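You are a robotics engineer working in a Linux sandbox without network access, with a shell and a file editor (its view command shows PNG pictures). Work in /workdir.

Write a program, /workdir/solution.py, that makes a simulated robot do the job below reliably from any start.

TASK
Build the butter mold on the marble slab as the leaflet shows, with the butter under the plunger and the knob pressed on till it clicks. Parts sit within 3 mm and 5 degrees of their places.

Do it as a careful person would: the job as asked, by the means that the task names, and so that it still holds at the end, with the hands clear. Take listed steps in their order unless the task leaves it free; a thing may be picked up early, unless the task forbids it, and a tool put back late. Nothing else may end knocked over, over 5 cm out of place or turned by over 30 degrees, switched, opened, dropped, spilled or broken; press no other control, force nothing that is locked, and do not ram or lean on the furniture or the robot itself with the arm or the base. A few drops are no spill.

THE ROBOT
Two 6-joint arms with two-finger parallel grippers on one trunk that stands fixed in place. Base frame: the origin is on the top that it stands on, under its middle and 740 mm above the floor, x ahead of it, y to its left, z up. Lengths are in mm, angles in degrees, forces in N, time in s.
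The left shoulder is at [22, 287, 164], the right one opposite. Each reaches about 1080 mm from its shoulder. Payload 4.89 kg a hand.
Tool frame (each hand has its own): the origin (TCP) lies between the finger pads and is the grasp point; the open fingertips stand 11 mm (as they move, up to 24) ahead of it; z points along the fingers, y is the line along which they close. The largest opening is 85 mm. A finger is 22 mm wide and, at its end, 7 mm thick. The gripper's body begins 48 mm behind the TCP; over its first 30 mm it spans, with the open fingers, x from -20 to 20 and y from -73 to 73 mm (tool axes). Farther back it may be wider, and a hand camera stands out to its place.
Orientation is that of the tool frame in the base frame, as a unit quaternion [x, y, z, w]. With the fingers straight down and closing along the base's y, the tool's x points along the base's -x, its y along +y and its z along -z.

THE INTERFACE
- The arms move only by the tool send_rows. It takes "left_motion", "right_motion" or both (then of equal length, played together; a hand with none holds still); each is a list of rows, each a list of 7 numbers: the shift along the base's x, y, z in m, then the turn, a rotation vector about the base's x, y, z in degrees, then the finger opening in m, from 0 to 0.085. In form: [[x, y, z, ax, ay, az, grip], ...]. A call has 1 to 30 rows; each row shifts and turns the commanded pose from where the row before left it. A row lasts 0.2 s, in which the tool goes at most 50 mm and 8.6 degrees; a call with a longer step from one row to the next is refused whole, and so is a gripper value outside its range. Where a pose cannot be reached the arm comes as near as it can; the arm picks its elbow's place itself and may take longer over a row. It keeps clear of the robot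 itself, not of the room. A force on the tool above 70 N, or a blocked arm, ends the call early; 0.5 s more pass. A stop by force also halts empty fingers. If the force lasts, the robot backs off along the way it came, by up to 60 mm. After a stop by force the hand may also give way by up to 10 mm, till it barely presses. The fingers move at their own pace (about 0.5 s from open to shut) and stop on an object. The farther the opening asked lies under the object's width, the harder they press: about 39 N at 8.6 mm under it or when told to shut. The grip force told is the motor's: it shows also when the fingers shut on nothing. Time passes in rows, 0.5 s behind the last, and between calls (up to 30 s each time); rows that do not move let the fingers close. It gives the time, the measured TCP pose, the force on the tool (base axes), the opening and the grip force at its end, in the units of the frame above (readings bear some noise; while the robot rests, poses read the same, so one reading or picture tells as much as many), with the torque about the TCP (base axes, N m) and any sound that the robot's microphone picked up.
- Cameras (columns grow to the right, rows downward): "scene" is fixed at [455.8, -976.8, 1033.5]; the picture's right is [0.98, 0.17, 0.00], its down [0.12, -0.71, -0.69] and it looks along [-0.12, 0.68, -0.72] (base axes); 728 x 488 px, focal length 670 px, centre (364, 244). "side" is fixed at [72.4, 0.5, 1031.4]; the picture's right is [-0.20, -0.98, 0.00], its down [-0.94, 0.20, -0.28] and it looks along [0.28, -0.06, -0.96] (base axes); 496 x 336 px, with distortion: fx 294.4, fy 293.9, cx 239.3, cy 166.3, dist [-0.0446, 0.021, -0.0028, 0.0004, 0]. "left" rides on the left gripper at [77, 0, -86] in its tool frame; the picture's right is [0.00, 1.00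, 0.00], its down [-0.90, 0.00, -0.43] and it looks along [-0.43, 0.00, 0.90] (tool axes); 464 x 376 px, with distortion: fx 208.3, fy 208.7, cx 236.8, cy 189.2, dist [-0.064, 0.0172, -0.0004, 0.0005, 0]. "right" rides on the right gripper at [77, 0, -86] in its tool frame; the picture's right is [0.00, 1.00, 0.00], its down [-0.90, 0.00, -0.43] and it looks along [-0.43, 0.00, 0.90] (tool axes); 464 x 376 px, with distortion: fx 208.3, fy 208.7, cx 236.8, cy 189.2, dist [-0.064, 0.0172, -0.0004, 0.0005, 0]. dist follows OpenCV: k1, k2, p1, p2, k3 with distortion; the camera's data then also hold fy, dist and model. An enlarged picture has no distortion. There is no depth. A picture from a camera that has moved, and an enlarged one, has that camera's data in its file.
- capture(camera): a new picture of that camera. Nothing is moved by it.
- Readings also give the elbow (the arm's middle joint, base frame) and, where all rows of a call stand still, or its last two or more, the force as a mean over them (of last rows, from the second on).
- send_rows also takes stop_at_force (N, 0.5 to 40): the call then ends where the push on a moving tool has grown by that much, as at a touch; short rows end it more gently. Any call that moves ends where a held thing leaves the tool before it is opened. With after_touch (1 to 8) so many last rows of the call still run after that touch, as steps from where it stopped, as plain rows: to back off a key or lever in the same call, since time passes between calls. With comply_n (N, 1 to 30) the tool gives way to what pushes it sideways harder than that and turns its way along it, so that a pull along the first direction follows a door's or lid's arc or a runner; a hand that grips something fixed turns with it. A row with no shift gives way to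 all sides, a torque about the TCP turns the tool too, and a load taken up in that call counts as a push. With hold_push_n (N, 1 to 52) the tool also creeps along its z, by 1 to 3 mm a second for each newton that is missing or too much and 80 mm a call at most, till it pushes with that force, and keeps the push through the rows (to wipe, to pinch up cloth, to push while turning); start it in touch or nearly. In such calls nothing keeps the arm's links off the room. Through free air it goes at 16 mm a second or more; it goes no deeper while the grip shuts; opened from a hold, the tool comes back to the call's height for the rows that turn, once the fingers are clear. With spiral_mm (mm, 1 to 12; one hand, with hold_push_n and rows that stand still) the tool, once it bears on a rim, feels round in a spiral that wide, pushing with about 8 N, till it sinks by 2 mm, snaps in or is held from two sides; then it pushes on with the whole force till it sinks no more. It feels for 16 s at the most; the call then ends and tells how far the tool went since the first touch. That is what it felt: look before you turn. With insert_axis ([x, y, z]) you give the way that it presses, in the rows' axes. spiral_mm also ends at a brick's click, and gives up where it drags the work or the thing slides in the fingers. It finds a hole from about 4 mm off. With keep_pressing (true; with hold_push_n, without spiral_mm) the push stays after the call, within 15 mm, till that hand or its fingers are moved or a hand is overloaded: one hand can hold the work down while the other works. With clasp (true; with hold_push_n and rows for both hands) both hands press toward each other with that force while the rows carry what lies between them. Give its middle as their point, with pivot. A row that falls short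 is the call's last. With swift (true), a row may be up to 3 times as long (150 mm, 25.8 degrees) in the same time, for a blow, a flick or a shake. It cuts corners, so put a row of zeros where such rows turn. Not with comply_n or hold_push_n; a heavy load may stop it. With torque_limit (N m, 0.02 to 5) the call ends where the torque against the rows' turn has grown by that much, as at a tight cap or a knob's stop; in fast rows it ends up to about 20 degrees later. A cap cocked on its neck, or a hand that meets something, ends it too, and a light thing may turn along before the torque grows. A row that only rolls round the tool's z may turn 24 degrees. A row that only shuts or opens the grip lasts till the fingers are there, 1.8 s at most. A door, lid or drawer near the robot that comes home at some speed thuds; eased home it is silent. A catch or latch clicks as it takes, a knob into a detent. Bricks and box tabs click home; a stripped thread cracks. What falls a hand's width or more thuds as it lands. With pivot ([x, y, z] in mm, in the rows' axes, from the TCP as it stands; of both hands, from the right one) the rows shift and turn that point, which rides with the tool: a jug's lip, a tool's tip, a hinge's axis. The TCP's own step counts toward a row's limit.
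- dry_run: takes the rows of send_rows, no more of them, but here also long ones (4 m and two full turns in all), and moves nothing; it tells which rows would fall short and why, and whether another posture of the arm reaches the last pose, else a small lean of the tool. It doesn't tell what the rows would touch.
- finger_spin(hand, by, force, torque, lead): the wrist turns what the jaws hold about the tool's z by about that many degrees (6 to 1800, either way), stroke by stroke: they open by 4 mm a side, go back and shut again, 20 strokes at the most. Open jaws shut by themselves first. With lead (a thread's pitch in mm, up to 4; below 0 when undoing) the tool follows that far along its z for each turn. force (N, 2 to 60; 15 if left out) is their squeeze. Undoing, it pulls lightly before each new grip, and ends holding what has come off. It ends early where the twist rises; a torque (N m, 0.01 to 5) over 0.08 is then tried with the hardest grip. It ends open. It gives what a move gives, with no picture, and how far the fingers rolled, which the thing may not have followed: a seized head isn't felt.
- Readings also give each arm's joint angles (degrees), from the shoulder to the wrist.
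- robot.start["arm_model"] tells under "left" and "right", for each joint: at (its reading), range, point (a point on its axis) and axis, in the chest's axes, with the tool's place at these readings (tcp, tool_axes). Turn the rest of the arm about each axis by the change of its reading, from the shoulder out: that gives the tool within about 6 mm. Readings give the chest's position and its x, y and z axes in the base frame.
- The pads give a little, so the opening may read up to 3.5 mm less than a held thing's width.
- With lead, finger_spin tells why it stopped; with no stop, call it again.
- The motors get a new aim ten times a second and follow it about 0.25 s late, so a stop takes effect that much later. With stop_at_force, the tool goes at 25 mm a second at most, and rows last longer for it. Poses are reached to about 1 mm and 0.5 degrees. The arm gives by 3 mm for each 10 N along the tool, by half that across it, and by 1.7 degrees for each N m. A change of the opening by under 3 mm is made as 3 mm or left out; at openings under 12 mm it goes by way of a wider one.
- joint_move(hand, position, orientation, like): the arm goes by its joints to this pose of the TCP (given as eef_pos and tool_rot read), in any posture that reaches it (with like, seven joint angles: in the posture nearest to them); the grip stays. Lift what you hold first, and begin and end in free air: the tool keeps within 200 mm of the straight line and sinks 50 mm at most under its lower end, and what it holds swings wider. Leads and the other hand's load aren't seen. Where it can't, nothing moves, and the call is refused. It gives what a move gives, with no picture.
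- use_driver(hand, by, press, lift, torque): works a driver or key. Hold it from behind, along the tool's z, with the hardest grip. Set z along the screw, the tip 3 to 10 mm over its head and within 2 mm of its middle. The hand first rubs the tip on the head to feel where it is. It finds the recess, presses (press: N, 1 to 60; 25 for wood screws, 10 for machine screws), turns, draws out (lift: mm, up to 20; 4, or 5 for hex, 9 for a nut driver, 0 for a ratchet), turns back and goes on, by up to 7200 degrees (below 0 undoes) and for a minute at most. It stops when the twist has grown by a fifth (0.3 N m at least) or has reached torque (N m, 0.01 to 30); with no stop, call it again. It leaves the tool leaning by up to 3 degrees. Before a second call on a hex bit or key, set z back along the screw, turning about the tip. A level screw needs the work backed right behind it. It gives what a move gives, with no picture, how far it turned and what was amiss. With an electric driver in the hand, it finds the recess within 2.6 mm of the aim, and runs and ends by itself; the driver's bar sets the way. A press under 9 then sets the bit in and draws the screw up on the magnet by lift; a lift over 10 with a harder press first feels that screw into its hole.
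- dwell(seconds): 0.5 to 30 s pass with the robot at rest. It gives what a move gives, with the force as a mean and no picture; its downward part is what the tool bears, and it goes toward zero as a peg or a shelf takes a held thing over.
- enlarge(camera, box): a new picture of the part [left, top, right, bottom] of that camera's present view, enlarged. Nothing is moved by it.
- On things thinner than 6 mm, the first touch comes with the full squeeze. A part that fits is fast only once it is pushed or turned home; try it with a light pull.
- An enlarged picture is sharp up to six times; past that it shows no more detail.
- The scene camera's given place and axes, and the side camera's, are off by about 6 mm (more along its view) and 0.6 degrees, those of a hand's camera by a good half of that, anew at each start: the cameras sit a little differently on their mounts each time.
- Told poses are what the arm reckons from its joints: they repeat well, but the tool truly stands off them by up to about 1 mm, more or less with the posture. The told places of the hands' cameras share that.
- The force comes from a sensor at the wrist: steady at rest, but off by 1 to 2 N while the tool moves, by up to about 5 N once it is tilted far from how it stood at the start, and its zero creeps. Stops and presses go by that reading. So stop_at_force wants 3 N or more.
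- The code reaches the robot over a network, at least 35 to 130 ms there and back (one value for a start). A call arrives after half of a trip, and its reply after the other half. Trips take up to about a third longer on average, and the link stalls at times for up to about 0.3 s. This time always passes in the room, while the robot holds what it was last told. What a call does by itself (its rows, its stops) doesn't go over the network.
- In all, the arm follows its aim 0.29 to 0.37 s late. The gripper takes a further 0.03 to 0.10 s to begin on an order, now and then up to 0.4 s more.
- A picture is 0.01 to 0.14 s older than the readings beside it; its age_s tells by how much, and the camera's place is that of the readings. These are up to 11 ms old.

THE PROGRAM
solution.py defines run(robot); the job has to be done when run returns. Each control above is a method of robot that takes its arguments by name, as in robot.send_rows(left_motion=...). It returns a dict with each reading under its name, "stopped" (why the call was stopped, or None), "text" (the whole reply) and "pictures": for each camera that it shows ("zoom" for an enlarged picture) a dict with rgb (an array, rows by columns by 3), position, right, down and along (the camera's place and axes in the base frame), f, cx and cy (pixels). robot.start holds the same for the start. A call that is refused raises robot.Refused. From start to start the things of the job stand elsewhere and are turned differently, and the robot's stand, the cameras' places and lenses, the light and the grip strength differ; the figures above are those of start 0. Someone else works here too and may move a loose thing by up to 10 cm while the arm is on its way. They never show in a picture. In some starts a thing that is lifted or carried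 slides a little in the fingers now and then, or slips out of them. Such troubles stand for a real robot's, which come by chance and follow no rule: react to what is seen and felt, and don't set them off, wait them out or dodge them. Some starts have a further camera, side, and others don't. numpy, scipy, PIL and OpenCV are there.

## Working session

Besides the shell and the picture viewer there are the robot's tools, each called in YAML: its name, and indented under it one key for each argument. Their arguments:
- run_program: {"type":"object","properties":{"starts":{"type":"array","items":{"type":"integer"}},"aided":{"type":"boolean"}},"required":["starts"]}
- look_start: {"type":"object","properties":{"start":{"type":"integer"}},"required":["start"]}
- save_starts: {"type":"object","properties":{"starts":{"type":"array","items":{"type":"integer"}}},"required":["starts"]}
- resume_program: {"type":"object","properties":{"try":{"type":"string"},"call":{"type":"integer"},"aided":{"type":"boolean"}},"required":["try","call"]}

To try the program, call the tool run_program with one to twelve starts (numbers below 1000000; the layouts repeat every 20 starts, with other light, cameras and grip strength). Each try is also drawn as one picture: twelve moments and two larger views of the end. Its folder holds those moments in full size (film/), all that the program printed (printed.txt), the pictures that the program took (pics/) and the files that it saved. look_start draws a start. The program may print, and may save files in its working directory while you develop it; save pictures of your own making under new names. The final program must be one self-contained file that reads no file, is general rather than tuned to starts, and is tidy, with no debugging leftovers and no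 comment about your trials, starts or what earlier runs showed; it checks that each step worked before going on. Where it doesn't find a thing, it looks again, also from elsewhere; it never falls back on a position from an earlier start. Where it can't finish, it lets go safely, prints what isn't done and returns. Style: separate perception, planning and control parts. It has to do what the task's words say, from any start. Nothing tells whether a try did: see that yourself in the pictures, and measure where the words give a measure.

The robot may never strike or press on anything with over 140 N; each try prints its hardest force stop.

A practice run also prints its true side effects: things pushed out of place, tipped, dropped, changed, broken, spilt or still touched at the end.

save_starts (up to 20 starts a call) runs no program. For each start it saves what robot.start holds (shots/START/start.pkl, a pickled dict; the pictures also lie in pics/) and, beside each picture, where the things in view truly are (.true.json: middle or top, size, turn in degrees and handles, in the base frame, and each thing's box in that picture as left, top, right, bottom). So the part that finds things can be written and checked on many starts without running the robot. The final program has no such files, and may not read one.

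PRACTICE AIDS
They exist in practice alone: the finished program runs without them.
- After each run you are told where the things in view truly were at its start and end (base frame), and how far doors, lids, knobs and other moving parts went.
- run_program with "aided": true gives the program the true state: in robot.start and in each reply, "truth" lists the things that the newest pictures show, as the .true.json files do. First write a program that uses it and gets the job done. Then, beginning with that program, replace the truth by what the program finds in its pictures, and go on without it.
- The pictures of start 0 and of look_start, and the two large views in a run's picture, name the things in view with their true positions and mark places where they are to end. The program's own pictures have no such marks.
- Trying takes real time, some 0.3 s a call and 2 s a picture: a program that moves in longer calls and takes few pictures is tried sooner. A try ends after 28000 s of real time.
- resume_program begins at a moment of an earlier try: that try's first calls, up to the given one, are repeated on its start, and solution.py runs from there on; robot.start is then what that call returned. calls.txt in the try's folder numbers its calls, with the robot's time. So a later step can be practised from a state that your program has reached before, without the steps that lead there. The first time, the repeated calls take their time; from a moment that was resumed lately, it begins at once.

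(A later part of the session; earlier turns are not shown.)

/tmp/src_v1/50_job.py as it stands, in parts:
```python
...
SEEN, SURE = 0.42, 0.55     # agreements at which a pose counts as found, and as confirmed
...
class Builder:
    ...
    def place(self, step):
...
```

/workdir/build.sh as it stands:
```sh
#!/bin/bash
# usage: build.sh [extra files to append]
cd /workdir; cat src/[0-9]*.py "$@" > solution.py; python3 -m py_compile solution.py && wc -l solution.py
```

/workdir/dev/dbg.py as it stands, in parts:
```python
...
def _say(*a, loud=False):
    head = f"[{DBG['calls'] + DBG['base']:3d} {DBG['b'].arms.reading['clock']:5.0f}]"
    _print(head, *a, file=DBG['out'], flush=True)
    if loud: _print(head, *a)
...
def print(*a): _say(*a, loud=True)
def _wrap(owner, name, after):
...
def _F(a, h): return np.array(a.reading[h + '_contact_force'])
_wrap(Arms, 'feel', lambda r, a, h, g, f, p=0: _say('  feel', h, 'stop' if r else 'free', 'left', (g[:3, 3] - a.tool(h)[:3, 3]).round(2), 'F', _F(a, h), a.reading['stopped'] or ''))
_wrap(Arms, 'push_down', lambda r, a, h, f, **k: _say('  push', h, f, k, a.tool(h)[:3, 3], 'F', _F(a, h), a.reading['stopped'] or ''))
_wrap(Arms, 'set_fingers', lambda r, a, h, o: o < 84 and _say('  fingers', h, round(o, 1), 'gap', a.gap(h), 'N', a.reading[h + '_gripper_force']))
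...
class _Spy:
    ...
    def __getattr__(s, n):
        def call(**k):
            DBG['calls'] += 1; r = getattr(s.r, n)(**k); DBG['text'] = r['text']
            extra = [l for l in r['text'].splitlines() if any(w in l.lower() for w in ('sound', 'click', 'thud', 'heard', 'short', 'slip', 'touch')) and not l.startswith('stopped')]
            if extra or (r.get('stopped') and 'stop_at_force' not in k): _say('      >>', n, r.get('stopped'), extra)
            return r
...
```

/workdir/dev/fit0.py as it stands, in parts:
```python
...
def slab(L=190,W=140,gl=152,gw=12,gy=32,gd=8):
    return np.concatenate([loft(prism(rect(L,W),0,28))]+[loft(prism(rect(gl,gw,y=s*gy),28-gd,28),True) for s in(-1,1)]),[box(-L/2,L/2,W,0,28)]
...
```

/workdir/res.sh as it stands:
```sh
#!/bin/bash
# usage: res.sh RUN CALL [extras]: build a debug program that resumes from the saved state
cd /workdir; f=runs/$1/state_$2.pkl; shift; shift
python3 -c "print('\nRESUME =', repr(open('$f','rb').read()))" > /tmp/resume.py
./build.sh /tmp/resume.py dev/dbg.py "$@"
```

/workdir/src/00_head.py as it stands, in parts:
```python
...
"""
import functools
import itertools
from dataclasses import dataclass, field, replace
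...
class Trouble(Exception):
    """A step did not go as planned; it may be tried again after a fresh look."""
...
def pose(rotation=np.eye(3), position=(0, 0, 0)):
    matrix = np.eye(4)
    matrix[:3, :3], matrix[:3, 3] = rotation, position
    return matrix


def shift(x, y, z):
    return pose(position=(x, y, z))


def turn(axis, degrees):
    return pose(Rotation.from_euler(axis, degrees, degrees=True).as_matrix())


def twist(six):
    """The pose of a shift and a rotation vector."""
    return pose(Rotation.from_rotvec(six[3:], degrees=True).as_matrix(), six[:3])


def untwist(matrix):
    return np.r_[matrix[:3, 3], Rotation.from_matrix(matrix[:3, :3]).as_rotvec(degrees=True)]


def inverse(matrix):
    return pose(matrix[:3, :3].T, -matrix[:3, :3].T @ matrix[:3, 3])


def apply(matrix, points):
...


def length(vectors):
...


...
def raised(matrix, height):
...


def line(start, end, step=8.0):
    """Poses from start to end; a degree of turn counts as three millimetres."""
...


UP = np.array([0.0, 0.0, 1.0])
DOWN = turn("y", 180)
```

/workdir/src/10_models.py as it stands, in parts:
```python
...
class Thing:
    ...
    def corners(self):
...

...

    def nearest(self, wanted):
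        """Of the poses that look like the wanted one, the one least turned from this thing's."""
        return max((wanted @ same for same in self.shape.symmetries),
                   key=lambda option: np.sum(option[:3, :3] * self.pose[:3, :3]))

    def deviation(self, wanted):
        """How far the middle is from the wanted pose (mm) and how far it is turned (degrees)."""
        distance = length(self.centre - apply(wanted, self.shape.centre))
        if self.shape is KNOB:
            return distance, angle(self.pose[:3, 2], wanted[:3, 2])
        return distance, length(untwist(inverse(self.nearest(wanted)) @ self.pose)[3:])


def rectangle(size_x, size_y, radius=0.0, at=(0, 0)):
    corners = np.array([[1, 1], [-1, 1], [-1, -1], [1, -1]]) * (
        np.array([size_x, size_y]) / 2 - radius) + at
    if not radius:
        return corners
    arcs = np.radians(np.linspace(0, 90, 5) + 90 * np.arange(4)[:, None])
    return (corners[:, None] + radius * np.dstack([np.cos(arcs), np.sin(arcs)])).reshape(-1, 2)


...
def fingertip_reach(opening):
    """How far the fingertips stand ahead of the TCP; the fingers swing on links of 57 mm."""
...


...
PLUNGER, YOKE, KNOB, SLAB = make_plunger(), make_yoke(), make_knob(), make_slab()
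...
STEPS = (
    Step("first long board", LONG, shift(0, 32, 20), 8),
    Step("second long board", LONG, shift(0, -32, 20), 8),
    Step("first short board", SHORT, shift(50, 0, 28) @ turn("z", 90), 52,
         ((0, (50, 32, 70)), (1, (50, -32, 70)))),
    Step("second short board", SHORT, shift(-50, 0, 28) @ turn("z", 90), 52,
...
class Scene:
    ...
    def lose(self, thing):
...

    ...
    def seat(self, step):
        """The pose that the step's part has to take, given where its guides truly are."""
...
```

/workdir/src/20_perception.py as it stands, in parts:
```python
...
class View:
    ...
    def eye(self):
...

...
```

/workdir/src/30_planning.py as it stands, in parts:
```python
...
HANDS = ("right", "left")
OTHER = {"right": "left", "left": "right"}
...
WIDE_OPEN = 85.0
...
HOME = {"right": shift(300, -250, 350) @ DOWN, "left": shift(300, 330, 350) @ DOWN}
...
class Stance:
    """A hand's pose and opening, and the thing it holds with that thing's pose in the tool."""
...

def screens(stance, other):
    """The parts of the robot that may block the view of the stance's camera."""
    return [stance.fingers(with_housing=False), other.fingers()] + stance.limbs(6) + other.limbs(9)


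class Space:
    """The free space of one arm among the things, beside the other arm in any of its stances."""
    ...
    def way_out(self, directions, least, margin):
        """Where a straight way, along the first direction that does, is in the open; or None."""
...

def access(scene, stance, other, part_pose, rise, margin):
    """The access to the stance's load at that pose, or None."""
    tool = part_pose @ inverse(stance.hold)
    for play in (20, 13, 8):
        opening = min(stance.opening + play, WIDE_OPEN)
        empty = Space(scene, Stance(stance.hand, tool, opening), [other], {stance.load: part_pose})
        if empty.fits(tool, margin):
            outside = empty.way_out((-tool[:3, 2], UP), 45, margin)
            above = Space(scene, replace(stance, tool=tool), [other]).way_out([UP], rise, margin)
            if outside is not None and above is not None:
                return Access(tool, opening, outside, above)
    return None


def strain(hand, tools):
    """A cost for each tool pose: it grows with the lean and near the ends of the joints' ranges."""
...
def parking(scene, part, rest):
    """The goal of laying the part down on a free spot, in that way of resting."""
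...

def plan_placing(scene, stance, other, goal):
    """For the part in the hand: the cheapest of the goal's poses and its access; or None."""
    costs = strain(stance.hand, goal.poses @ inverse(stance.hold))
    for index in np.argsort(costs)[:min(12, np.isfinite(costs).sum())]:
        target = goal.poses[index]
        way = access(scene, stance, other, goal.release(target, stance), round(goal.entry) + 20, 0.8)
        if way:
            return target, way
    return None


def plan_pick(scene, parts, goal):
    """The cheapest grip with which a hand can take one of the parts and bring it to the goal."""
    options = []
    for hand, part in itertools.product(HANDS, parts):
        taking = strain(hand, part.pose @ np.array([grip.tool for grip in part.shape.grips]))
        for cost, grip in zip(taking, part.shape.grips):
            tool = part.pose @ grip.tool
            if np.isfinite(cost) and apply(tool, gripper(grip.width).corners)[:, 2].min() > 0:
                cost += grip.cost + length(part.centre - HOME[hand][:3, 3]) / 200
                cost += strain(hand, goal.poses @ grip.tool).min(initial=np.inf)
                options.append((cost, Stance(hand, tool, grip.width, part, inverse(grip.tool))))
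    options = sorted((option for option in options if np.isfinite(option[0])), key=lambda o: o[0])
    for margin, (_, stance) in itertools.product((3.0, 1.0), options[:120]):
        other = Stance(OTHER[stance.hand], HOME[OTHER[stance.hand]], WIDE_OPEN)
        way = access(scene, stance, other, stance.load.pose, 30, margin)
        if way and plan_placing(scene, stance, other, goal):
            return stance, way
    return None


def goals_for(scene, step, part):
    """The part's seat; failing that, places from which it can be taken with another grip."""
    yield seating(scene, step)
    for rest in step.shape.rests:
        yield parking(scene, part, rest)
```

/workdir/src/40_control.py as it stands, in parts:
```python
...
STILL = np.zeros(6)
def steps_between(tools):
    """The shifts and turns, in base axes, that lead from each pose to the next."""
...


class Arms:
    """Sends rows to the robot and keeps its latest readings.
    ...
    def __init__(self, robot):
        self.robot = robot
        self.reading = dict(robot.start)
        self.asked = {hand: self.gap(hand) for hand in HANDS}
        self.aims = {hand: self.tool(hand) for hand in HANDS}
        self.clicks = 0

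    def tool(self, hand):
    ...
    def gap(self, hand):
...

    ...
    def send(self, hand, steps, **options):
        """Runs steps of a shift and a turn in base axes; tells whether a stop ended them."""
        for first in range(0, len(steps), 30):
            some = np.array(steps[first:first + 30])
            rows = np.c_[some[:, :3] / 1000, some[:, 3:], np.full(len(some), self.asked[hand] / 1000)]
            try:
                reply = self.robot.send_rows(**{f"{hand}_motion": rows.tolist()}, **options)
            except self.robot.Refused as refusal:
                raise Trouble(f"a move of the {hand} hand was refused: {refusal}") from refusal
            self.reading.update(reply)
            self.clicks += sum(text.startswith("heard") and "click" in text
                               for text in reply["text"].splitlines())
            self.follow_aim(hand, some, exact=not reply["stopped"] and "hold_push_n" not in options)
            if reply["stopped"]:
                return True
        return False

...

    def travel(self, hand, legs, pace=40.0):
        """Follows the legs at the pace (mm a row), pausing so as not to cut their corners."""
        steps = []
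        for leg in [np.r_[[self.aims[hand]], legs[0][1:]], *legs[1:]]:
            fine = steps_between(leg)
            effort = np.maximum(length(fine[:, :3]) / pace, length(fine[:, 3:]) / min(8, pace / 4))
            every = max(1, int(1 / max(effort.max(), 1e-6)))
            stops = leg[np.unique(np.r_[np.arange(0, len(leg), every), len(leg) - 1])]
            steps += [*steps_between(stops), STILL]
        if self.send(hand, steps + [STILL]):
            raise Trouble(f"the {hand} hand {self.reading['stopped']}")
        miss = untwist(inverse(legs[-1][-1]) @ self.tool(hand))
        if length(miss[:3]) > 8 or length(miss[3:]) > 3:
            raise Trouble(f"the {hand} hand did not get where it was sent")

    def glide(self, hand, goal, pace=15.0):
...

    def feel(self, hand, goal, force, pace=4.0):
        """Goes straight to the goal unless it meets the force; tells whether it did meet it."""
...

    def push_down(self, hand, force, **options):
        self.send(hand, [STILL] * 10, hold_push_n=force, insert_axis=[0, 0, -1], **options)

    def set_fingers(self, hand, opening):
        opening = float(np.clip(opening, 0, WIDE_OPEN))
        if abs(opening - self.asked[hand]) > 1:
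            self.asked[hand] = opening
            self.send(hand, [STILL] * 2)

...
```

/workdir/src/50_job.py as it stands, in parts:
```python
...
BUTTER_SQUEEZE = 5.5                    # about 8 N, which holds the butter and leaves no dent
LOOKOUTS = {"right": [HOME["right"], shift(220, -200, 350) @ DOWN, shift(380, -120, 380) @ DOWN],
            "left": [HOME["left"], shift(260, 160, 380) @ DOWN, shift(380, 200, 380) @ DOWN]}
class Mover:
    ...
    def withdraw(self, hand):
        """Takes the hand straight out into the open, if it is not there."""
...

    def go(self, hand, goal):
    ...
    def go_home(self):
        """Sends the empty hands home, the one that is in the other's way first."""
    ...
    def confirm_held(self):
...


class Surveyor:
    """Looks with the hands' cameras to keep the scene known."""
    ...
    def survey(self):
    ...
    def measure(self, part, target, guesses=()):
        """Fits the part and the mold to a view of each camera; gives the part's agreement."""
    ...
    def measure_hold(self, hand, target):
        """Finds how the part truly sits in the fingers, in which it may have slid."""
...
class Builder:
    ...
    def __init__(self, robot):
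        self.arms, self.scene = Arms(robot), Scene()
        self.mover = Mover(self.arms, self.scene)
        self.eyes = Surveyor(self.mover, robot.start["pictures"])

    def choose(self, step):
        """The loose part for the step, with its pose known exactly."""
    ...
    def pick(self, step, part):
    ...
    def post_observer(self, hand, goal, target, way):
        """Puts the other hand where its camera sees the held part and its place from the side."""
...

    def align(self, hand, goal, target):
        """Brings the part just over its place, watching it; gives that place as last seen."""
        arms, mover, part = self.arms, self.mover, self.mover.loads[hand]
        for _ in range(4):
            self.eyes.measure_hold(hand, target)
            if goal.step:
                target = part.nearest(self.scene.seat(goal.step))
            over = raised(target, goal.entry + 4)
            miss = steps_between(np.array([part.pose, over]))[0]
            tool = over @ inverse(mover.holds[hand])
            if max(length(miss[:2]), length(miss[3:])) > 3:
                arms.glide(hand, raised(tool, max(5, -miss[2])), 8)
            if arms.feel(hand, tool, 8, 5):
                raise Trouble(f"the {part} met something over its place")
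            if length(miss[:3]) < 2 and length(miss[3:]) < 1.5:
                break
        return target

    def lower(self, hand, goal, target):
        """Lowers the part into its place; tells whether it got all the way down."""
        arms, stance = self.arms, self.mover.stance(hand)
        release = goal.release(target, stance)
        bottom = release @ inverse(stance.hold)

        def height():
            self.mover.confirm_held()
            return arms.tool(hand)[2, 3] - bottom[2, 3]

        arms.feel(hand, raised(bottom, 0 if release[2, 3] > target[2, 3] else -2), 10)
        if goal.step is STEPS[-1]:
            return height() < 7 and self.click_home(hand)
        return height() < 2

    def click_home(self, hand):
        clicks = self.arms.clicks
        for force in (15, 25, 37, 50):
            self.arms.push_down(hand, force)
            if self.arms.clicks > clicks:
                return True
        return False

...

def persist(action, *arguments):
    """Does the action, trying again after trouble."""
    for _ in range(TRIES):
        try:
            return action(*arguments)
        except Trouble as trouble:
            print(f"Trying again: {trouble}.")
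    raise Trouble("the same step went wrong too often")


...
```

```bash
cd /workdir; cat > dev/ed.py <<'EOF'
def edit(p,*pairs):
    p='/workdir/'+p; s=open(p).read()
    for a,b in pairs:
        if isinstance(a,tuple):
            assert s.count(a[0])==1,(a[0],s.count(a[0]))
            i=s.index(a[0]); j=s.index(a[1],i) if a[1] else len(s); s=s[:i]+b+s[j:]
        else:
            assert s.count(a)==1,(a,s.count(a)); s=s.replace(a,b)
    open(p,'w').write(s)
EOF
PYTHONPATH=dev python3 - <<'EOF'
from ed import edit
edit('src/10_models.py',(('    def nearest(self, wanted):','def rectangle('),'''    def nearest(self, wanted):
        """Of the poses that look like the wanted one, the one least turned from this thing's."""
        if self.shape is KNOB:
            (xx, xy), (yx, yy) = (inverse(wanted) @ self.pose)[:2, :2]
            return wanted @ turn("z", np.degrees(np.arctan2(yx - xy, xx + yy)))
        return max(wanted @ self.shape.symmetries,
                   key=lambda option: np.sum(option[:3, :3] * self.pose[:3, :3]))

    def deviation(self, wanted):
        """How far the middle is from the wanted pose (mm) and how far it is turned (degrees)."""
        return (length(self.centre - apply(wanted, self.shape.centre)),
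                length(untwist(inverse(self.nearest(wanted)) @ self.pose)[3:]))


'''))
edit('src/30_planning.py',('def goals_for(','''def plan_press(scene, point):
    """The hand and the upright tool pose with which shut fingertips stand on the point."""
    tools = np.array([shift(*point) @ turn("z", yaw) @ DOWN @ shift(0, 0, -fingertip_reach(0))
                      for yaw in range(0, 360, 15)])
    costs = {(hand, index): cost for hand in HANDS
             for index, cost in enumerate(strain(hand, tools)) if np.isfinite(cost)}
    for hand, index in sorted(costs, key=costs.get):
        space = Space(scene, Stance(hand, tools[index], 0), [resting(OTHER[hand])])
        above = space.way_out([UP], 20, -3)
        if above is not None:
            return hand, tools[index], above
    return None


def goals_for('''),
('''        other = Stance(OTHER[stance.hand], HOME[OTHER[stance.hand]], WIDE_OPEN)
''',''),
('access(scene, stance, other, stance.load.pose, 30, margin)','access(scene, stance, stance.load.pose, 30, margin)'),
('if way and plan_placing(scene, stance, other, goal)','if way and plan_placing(scene, stance, goal)'),
('def plan_placing(scene, stance, other, goal)','def plan_placing(scene, stance, goal)'),
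('access(scene, stance, other, goal.release','access(scene, stance, goal.release'),
('''def access(scene, stance, other, part_pose, rise, margin):
    """The access to the stance's load at that pose, or None."""
    tool = part_pose @ inverse(stance.hold)
''','''def access(scene, stance, part_pose, rise, margin):
    """The access to the stance's load at that pose, with the other hand at home; or None."""
    tool, other = part_pose @ inverse(stance.hold), resting(OTHER[stance.hand])
'''),
('def screens(','''def resting(hand):
    return Stance(hand, HOME[hand], WIDE_OPEN)


def screens('''))
edit('src/40_control.py',('        self.clicks = 0\n','        self.clicked = False\n'),
(('            self.clicks += sum(','    def travel('),'''            self.clicked |= any(text.startswith("heard") and ("click" in text or "snap" in text)
                                for text in reply["text"].splitlines())
            self.follow_aim(hand, some, reply["stopped"])
            if reply["stopped"]:
                return True
        return False

    def follow_aim(self, hand, steps, stopped):
        """Moves the aim along the steps; after a stop, only as far as the tool got."""
        path, tool = [self.aims[hand]], self.tool(hand)
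        for step in np.repeat(steps, 8, axis=0) / 8:
            path.append(pose(twist(step)[:3, :3] @ path[-1][:3, :3], path[-1][:3, 3] + step[:3]))
        aim = min(path, key=lambda aim: length(untwist(inverse(aim) @ tool))) if stopped else path[-1]
        off = untwist(inverse(aim) @ tool)
        self.aims[hand] = aim @ twist(off * (0.2 if abs(off).max() < 3 else 1))

'''),
('''            raise Trouble(f"the {hand} hand {self.reading['stopped']}")
''','''            self.send(hand, [STILL] * 3)
            raise Trouble(f"the {hand} hand was stopped on its way")
'''),
(('    def push_down(','    def set_fingers('),'''    def press(self, hand, force):
        self.send(hand, [STILL] * 12, hold_push_n=force)

    def rise(self, hand, height):
        self.send(hand, [*steps_between(line(np.eye(4), shift(0, 0, height))), STILL])

'''))
edit('src/50_job.py',(('    def align(self','def persist('),'''    def align(self, hand, goal, target):
        """Brings the part just over its place, watching it; gives that place as last seen."""
        arms, mover, part = self.arms, self.mover, self.mover.loads[hand]
        for _ in range(4):
            self.eyes.measure_hold(hand, target)
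            target = part.nearest(self.scene.seat(goal.step) if goal.step else target)
            over = raised(target, goal.entry + 4)
            miss = steps_between(np.array([part.pose, over]))[0]
            tool = over @ inverse(mover.holds[hand])
            if max(length(miss[:2]), length(miss[3:])) > 3:
                arms.glide(hand, raised(tool, max(5, -miss[2])), 8)
            if arms.feel(hand, tool, 8, 5):
                mover.confirm_held()
                raise Trouble(f"the {part} met something over its place")
            if length(miss[:3]) < 2 and length(miss[3:]) < 1.5:
                break
        return target

    def lower(self, hand, goal, target):
        """Lowers the part, feeling about where it is caught; tells whether it got all the way."""
        arms, stance = self.arms, self.mover.stance(hand)
        release = goal.release(target, stance)
        beyond = 0 if release[2, 3] > target[2, 3] else 2
        for attempt, (x, y) in enumerate(PROBES):
            bottom = shift(*(target[:3, :3] @ [x, y, 0])) @ release @ inverse(stance.hold)
            height = arms.tool(hand)[2, 3] - bottom[2, 3]
            if attempt:
                arms.feel(hand, raised(bottom, height + 3), 15)
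            arms.feel(hand, raised(bottom, -beyond), 8)
            self.mover.confirm_held()
            if arms.clicked or arms.tool(hand)[2, 3] - bottom[2, 3] < (2 if goal.step else 5):
                return True
        return False

    def put(self, step):
        """Seats the held part or, if this grip does not allow that, lays it down for another."""
        arms, mover, scene, hand = self.arms, self.mover, self.scene, self.mover.holder
        part = mover.loads[hand]
        for goal in goals_for(scene, step, part):
            plan = plan_placing(scene, mover.stance(hand), goal)
            if plan:
                break
        else:
            raise Trouble(f"there is no way to set the {part} down")
        target, way = plan
        mover.go(hand, way.above)
        self.post_observer(hand, goal, target, way)
        target = self.align(hand, goal, target)
        way = access(scene, mover.stance(hand), goal.release(target, mover.stance(hand)), 20, -1)
        if way is None:
            raise Trouble(f"the {part} has slid too far in the fingers")
        if not self.lower(hand, goal, target):
            arms.feel(hand, raised(target, goal.entry + 15) @ inverse(mover.holds[hand]), 15)
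            raise Trouble(f"the {part} does not go down into its place")
        arms.set_fingers(hand, way.opening)
        mover.loads[hand], part.pose = None, target
        arms.glide(hand, way.outside)
        if self.eyes.measure(part, target) < SEEN:
            scene.lose(part)
            raise Trouble(f"the {part} is not to be seen where it was let go")
        return part

    def let_go(self):
        """Lays the held part down by feel, on a free spot if there is a way to one."""
        arms, mover, scene, hand = self.arms, self.mover, self.scene, self.mover.holder
        stance = mover.stance(hand)
        part = stance.load
        plans = (plan_placing(scene, stance, parking(scene, part, rest)) for rest in part.shape.rests)
        plan = next(filter(None, plans), None)
        if plan:
            with contextlib.suppress(Trouble):
                mover.go(hand, plan[1].above)
        tool = arms.tool(hand)
        arms.feel(hand, raised(tool, -tool[2, 3]), 5)
        arms.set_fingers(hand, arms.gap(hand) + 20)
        mover.loads[hand] = None
        mover.withdraw(hand)
        scene.lose(part)

    def sits(self, step, part):
        distance, degrees = part.deviation(self.scene.slab.pose @ step.place)
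        return distance < 3 and degrees < 4.5

    def advance(self, step):
        """Brings a part for the step into its place."""
        mover = self.mover
        mover.confirm_held()
        mover.go_home()
        if mover.holder and self.puts_left == 0:
            self.let_go()
            mover.go_home()
        if not mover.holder:
            part = self.choose(step)
            if not self.sits(step, part):
                self.puts_left = 3
                self.pick(step, part)
        if mover.holder:
            self.puts_left -= 1
            part = self.put(step)
        if not self.sits(step, part):
            raise Trouble(f"the {part} is not in its place yet")
        self.scene.built.append(part)

    def press_knob(self):
        """Presses on the knob with shut fingertips, harder and harder until it clicks."""
        arms, mover, knob = self.arms, self.mover, self.scene.built[-1]
        if arms.clicked:
            return
        mover.go_home()
        plan = plan_press(self.scene, apply(knob.pose, (0, 0, KNOB.corners[:, 2].max())))
        if plan is None:
            raise Trouble("no hand can press on the knob")
        hand, tool, above = plan
        arms.set_fingers(hand, 0)
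        mover.go(hand, above)
        if not arms.feel(hand, raised(tool, -8), 5) or abs(arms.tool(hand) - tool)[2, 3] > 5:
            raise Trouble("the knob is not felt where it was seen")
        for force in PRESS_FORCES:
            if not arms.clicked:
                arms.press(hand, force)
        arms.rise(hand, 35)
        if not arms.clicked:
            raise Trouble("the knob has not clicked")

    def build(self):
        self.eyes.survey()
        for step in STEPS[len(self.scene.built):]:
            persist(self.advance, step)
        persist(self.press_knob)


'''),('''        self.eyes = Surveyor(self.mover, robot.start["pictures"])
''','''        self.eyes = Surveyor(self.mover, robot.start["pictures"])
        self.puts_left = 0
'''),('LOOKOUTS = {','''PRESS_FORCES = (14, 22, 30, 38, 46, 52)
PROBES = ((0, 0), (0, 0), (0, 0.6), (0, -0.6), (0.6, 0), (-0.6, 0),
          (0.7, 0.7), (-0.7, -0.7), (0.7, -0.7), (-0.7, 0.7))
LOOKOUTS = {'''))
edit('src/00_head.py',('import functools\n','import contextlib\nimport functools\n'))
edit('dev/dbg.py',("""_wrap(Arms, 'push_down', lambda r, a, h, f, **k: _say('  push', h, f, k,""","""_wrap(Arms, 'press', lambda r, a, h, f, **k: _say('  push', h, f, k,"""),
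("'F', _F(a, h), a.reading['stopped'] or ''))\n_wrap(Arms, 'press'","'F', _F(a, h), '' if 'as was asked' in (a.reading['stopped'] or 'as was asked') else a.reading['stopped']))\n_wrap(Arms, 'press'"),
("'sound', 'click',","'sound', 'snap', 'click',"))
EOF
./res.sh 014_start25 352
```

```text
2000 solution.py
```

resume_program:
  try: "014_start25"
  call: 352

```text
start 25: the program ran to its end; ended at 711 s after 39 calls; force stops 0; side effects: none; picture: runs/017_start25/film.png
truly, at the start (base frame, mm): marble slab middle [325.0, 61.0, 14.0], turned -83.0 degrees; long mold board middle [430.0, 337.0, 38.0], turned -92.0 degrees; short mold board middle [376.0, 339.0, 42.0], turned -92.0 degrees; long mold board middle [322.0, 340.0, 38.0], turned -92.0 degrees; short mold board middle [268.0, 342.0, 42.0], turned -92.0 degrees; cold butter block middle [427.0, -167.0, 23.0], turned -39.0 degrees; butter plunger middle [442.0, -292.0, 42.0], turned 77.0 degrees; mold yoke middle [240.0, -273.0, 14.0], turned -73.0 degrees; plunger knob middle [294.0, -120.0, 26.0], turned 36.0 degrees; butter mold leaflet middle [595.0, 65.0, 133.0], turned -89.0 degrees; green rack board middle [349.0, 339.0, 10.0], turned -92.0 degrees; ball of twine middle [626.0, 610.0, 35.0], turned -160.0 degrees; green parts board middle [346.0, -195.0, 9.0], turned -90.0 degrees
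truly, at the end (base frame, mm): marble slab middle [325.0, 61.0, 14.0], turned -83.0 degrees; long mold board middle [294.0, 58.0, 50.0], turned 97.0 degrees; short mold board middle [320.0, 111.0, 62.0], turned -173.0 degrees; long mold board middle [357.0, 66.0, 50.0], turned 97.0 degrees; short mold board middle [332.0, 12.0, 62.0], turned -173.0 degrees; butter plunger middle [326.0, 62.0, 90.0], turned 98.0 degrees; mold yoke middle [326.0, 62.0, 86.0], turned 97.0 degrees; plunger knob middle [326.0, 62.0, 132.0], turned 61.0 degrees; green rack board middle [349.0, 339.0, 10.0], turned -92.0 degrees; green parts board middle [347.0, -195.0, 9.0], turned -90.0 degrees
[391   711] END built 8
```

```bash
cd /workdir; cut -c1-200 runs/017_start25/log.txt
```

```text
[361   648]   fit knob 0.96 [ 295.1 -120.2   26.5] [-32.    0.3   0.1] # 1 0.5s locate
[361   648] plan_pick seat ('right', 'knob', array([ 295., -120.,   45.]), 'lean', 0, 'open', 58) 0.5s
[362   650]   fingers right 58 gap 58.1 N 0.1
[364   654]   fit knob 0.92 [ 294.9 -119.5   26.6] [-28.8   2.8   0.1] # 2 0.1s confirm_unmoved
[365   657]   feel right free left [-0.15  0.65  0.11] F [-0.5  0.8  0.6] 
[366   659]   fingers right 28 gap 37.3 N 26.6
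[371   670]   measure knob 0.80 off [ 1.19 -1.96 42.15 -0.57 -0.1   0.  ] # 3 0.9s
[372   674]   feel right free left [-0.53  0.96 -0.44] F [-0.6  0.   0.7] 
[374   674]   measure knob 0.81 off [ 0.48 -0.56 14.7   0.36  0.18 -0.  ] # 4 1.0s
[375   676]   feel right free left [-0.43  0.78 -0.91] F [-0.5  0.   0.9] 
[376   677]   feel right free left [-0.23  0.28 -2.31] F [-1.6 -0.1  5.9] 
[377   679]   fingers right 57.3 gap 58.1 N 0.1
[380   682]   measure knob 0.94 off [ 0.26 -0.25  1.59 -0.45  0.28  0.  ] # 5 1.0s
[380   682] STATE 8 built
[384   692]   fingers right 0 gap 0.0 N 14.4
[386   698]   feel right stop left [-0.72  0.18 -6.52] F [-0.7  0.2  1.7] 
[387   701]   push right 14 {} [327.   60.9 173.2] F [-0.2 -0.6 14.4] 
[388   701]       >> send_rows None ['heard: snap']
[388   704]   push right 22 {} [327.5  61.3 173. ] F [-1.3 -1.3 21.8] 
[391   711] END built 8
```

View /workdir/runs/017_start25/film.png

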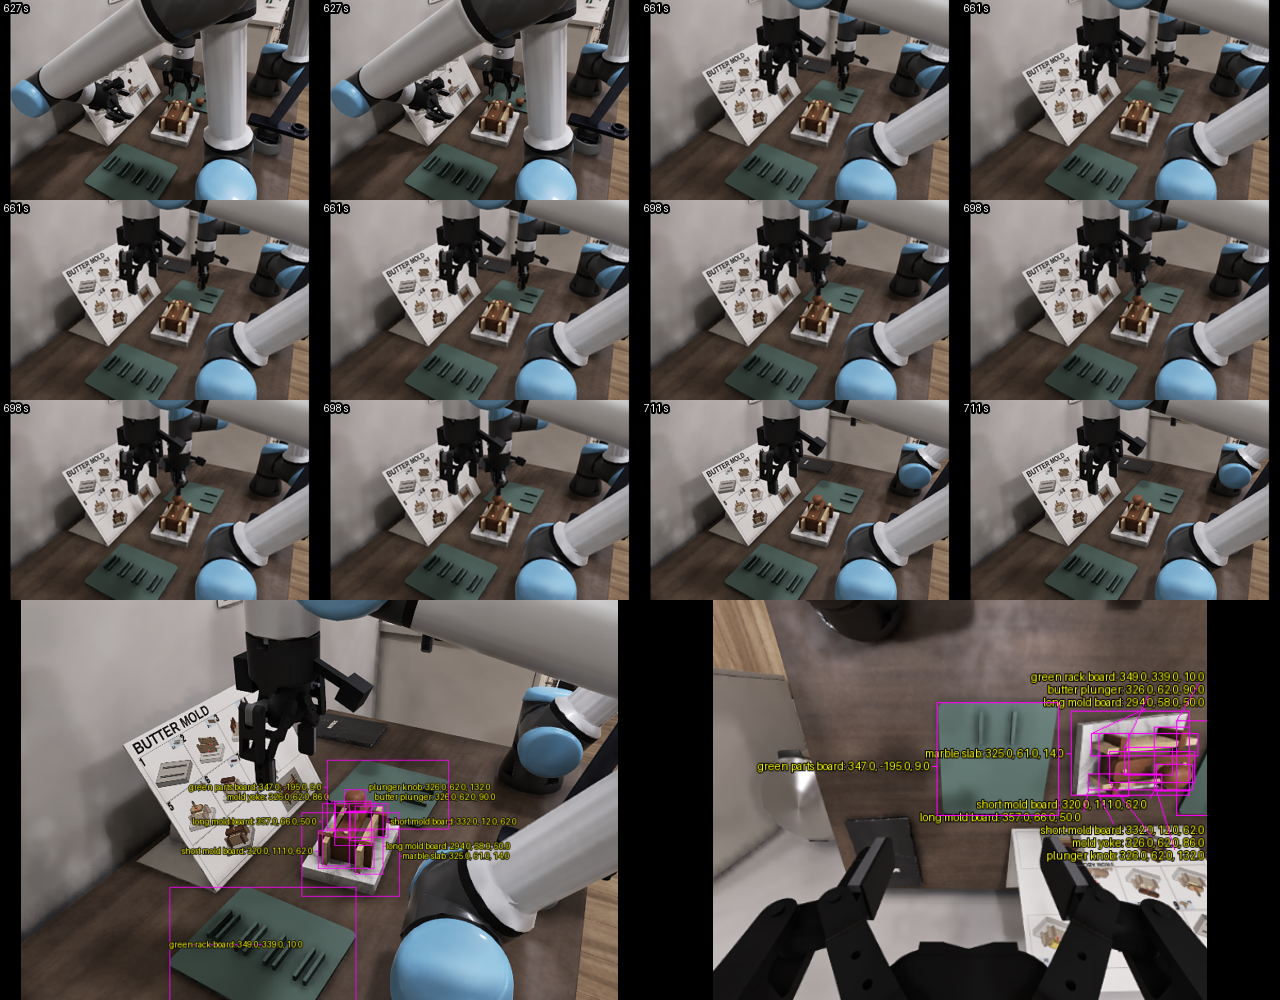

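```bash
cd /workdir; cat > dev/exp6.py <<'EOF'


def run(robot):
    arms = Arms(robot); h = 'right'; arms.asked[h] = 0
    z = lambda: (round(arms.tool(h)[2, 3], 1), arms.reading[h + '_contact_force'][2])
    print('start', z())
    for f in (3, 8, 12, 3, 16, 3, 22, 3, 30, 3, 40, 3, 52, 52, 3):
        arms.press(h, f); print(f, z(), [l for l in arms.reading['text'].splitlines() if l.startswith('heard')])
    arms.rise(h, 40)
EOF
./build.sh dev/exp6.py; sed -n '1,3p;30,40p' runs/017_start25/calls.txt
```

```text
1922 solution.py
1 1.3 s send_rows
2 2.8 s send_rows
3 5.9 s send_rows
30 49.8 s send_rows
31 49.9 s enlarge
32 50.1 s enlarge
33 50.5 s enlarge
34 50.9 s enlarge
35 51.1 s enlarge
36 51.5 s enlarge
37 51.7 s enlarge
38 52.5 s enlarge
39 52.8 s enlarge
40 53.2 s enlarge
```

resume_program:
  try: "017_start25"
  call: 386

```text
start 25: the program ran to its end; ended at 746 s after 16 calls; force stops 0; side effects: none; picture: runs/018_start25/film.png
truly, at the start (base frame, mm): marble slab middle [325.0, 61.0, 14.0], turned -83.0 degrees; long mold board middle [430.0, 337.0, 38.0], turned -92.0 degrees; short mold board middle [376.0, 339.0, 42.0], turned -92.0 degrees; long mold board middle [322.0, 340.0, 38.0], turned -92.0 degrees; short mold board middle [268.0, 342.0, 42.0], turned -92.0 degrees; cold butter block middle [427.0, -167.0, 23.0], turned -39.0 degrees; butter plunger middle [442.0, -292.0, 42.0], turned 77.0 degrees; mold yoke middle [240.0, -273.0, 14.0], turned -73.0 degrees; plunger knob middle [294.0, -120.0, 26.0], turned 36.0 degrees; butter mold leaflet middle [595.0, 65.0, 133.0], turned -89.0 degrees; green rack board middle [349.0, 339.0, 10.0], turned -92.0 degrees; ball of twine middle [626.0, 610.0, 35.0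], turned -160.0 degrees; green parts board middle [346.0, -195.0, 9.0], turned -90.0 degrees
truly, at the end (base frame, mm): marble slab middle [325.0, 61.0, 14.0], turned -83.0 degrees; long mold board middle [294.0, 58.0, 50.0], turned 97.0 degrees; short mold board middle [320.0, 112.0, 62.0], turned -173.0 degrees; long mold board middle [358.0, 66.0, 50.0], turned 97.0 degrees; short mold board middle [332.0, 12.0, 62.0], turned -173.0 degrees; butter plunger middle [326.0, 62.0, 90.0], turned 97.0 degrees; mold yoke middle [326.0, 63.0, 86.0], turned 97.0 degrees; plunger knob middle [326.0, 62.0, 132.0], turned 67.0 degrees; butter mold leaflet middle [595.0, 65.0, 133.0], turned -89.0 degrees; green parts board middle [347.0, -195.0, 9.0], turned -90.0 degrees; green rack board middle [349.0, 339.0, 10.0], turned -92.0 degrees
start (np.float64(175.7), 1.2)
3 (np.float64(175.8), 3.3) []
8 (np.float64(174.1), 8.4) []
12 (np.float64(173.8), 10.8) []
3 (np.float64(175.7), 2.9) []
16 (np.float64(173.0), 16.8) []
3 (np.float64(175.2), 3.4) []
22 (np.float64(173.1), 23.0) ['heard: snap']
3 (np.float64(173.6), 3.5) []
30 (np.float64(173.0), 31.1) []
3 (np.float64(173.6), 3.6) []
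40 (np.float64(172.8), 39.9) []
3 (np.float64(173.3), 3.6) []
52 (np.float64(172.8), 51.6) []
52 (np.float64(172.8), 53.2) []
3 (np.float64(173.7), 1.4) []
```

```bash
cd /workdir; ./build.sh dev/dbg.py
```

```text
1998 solution.py
```

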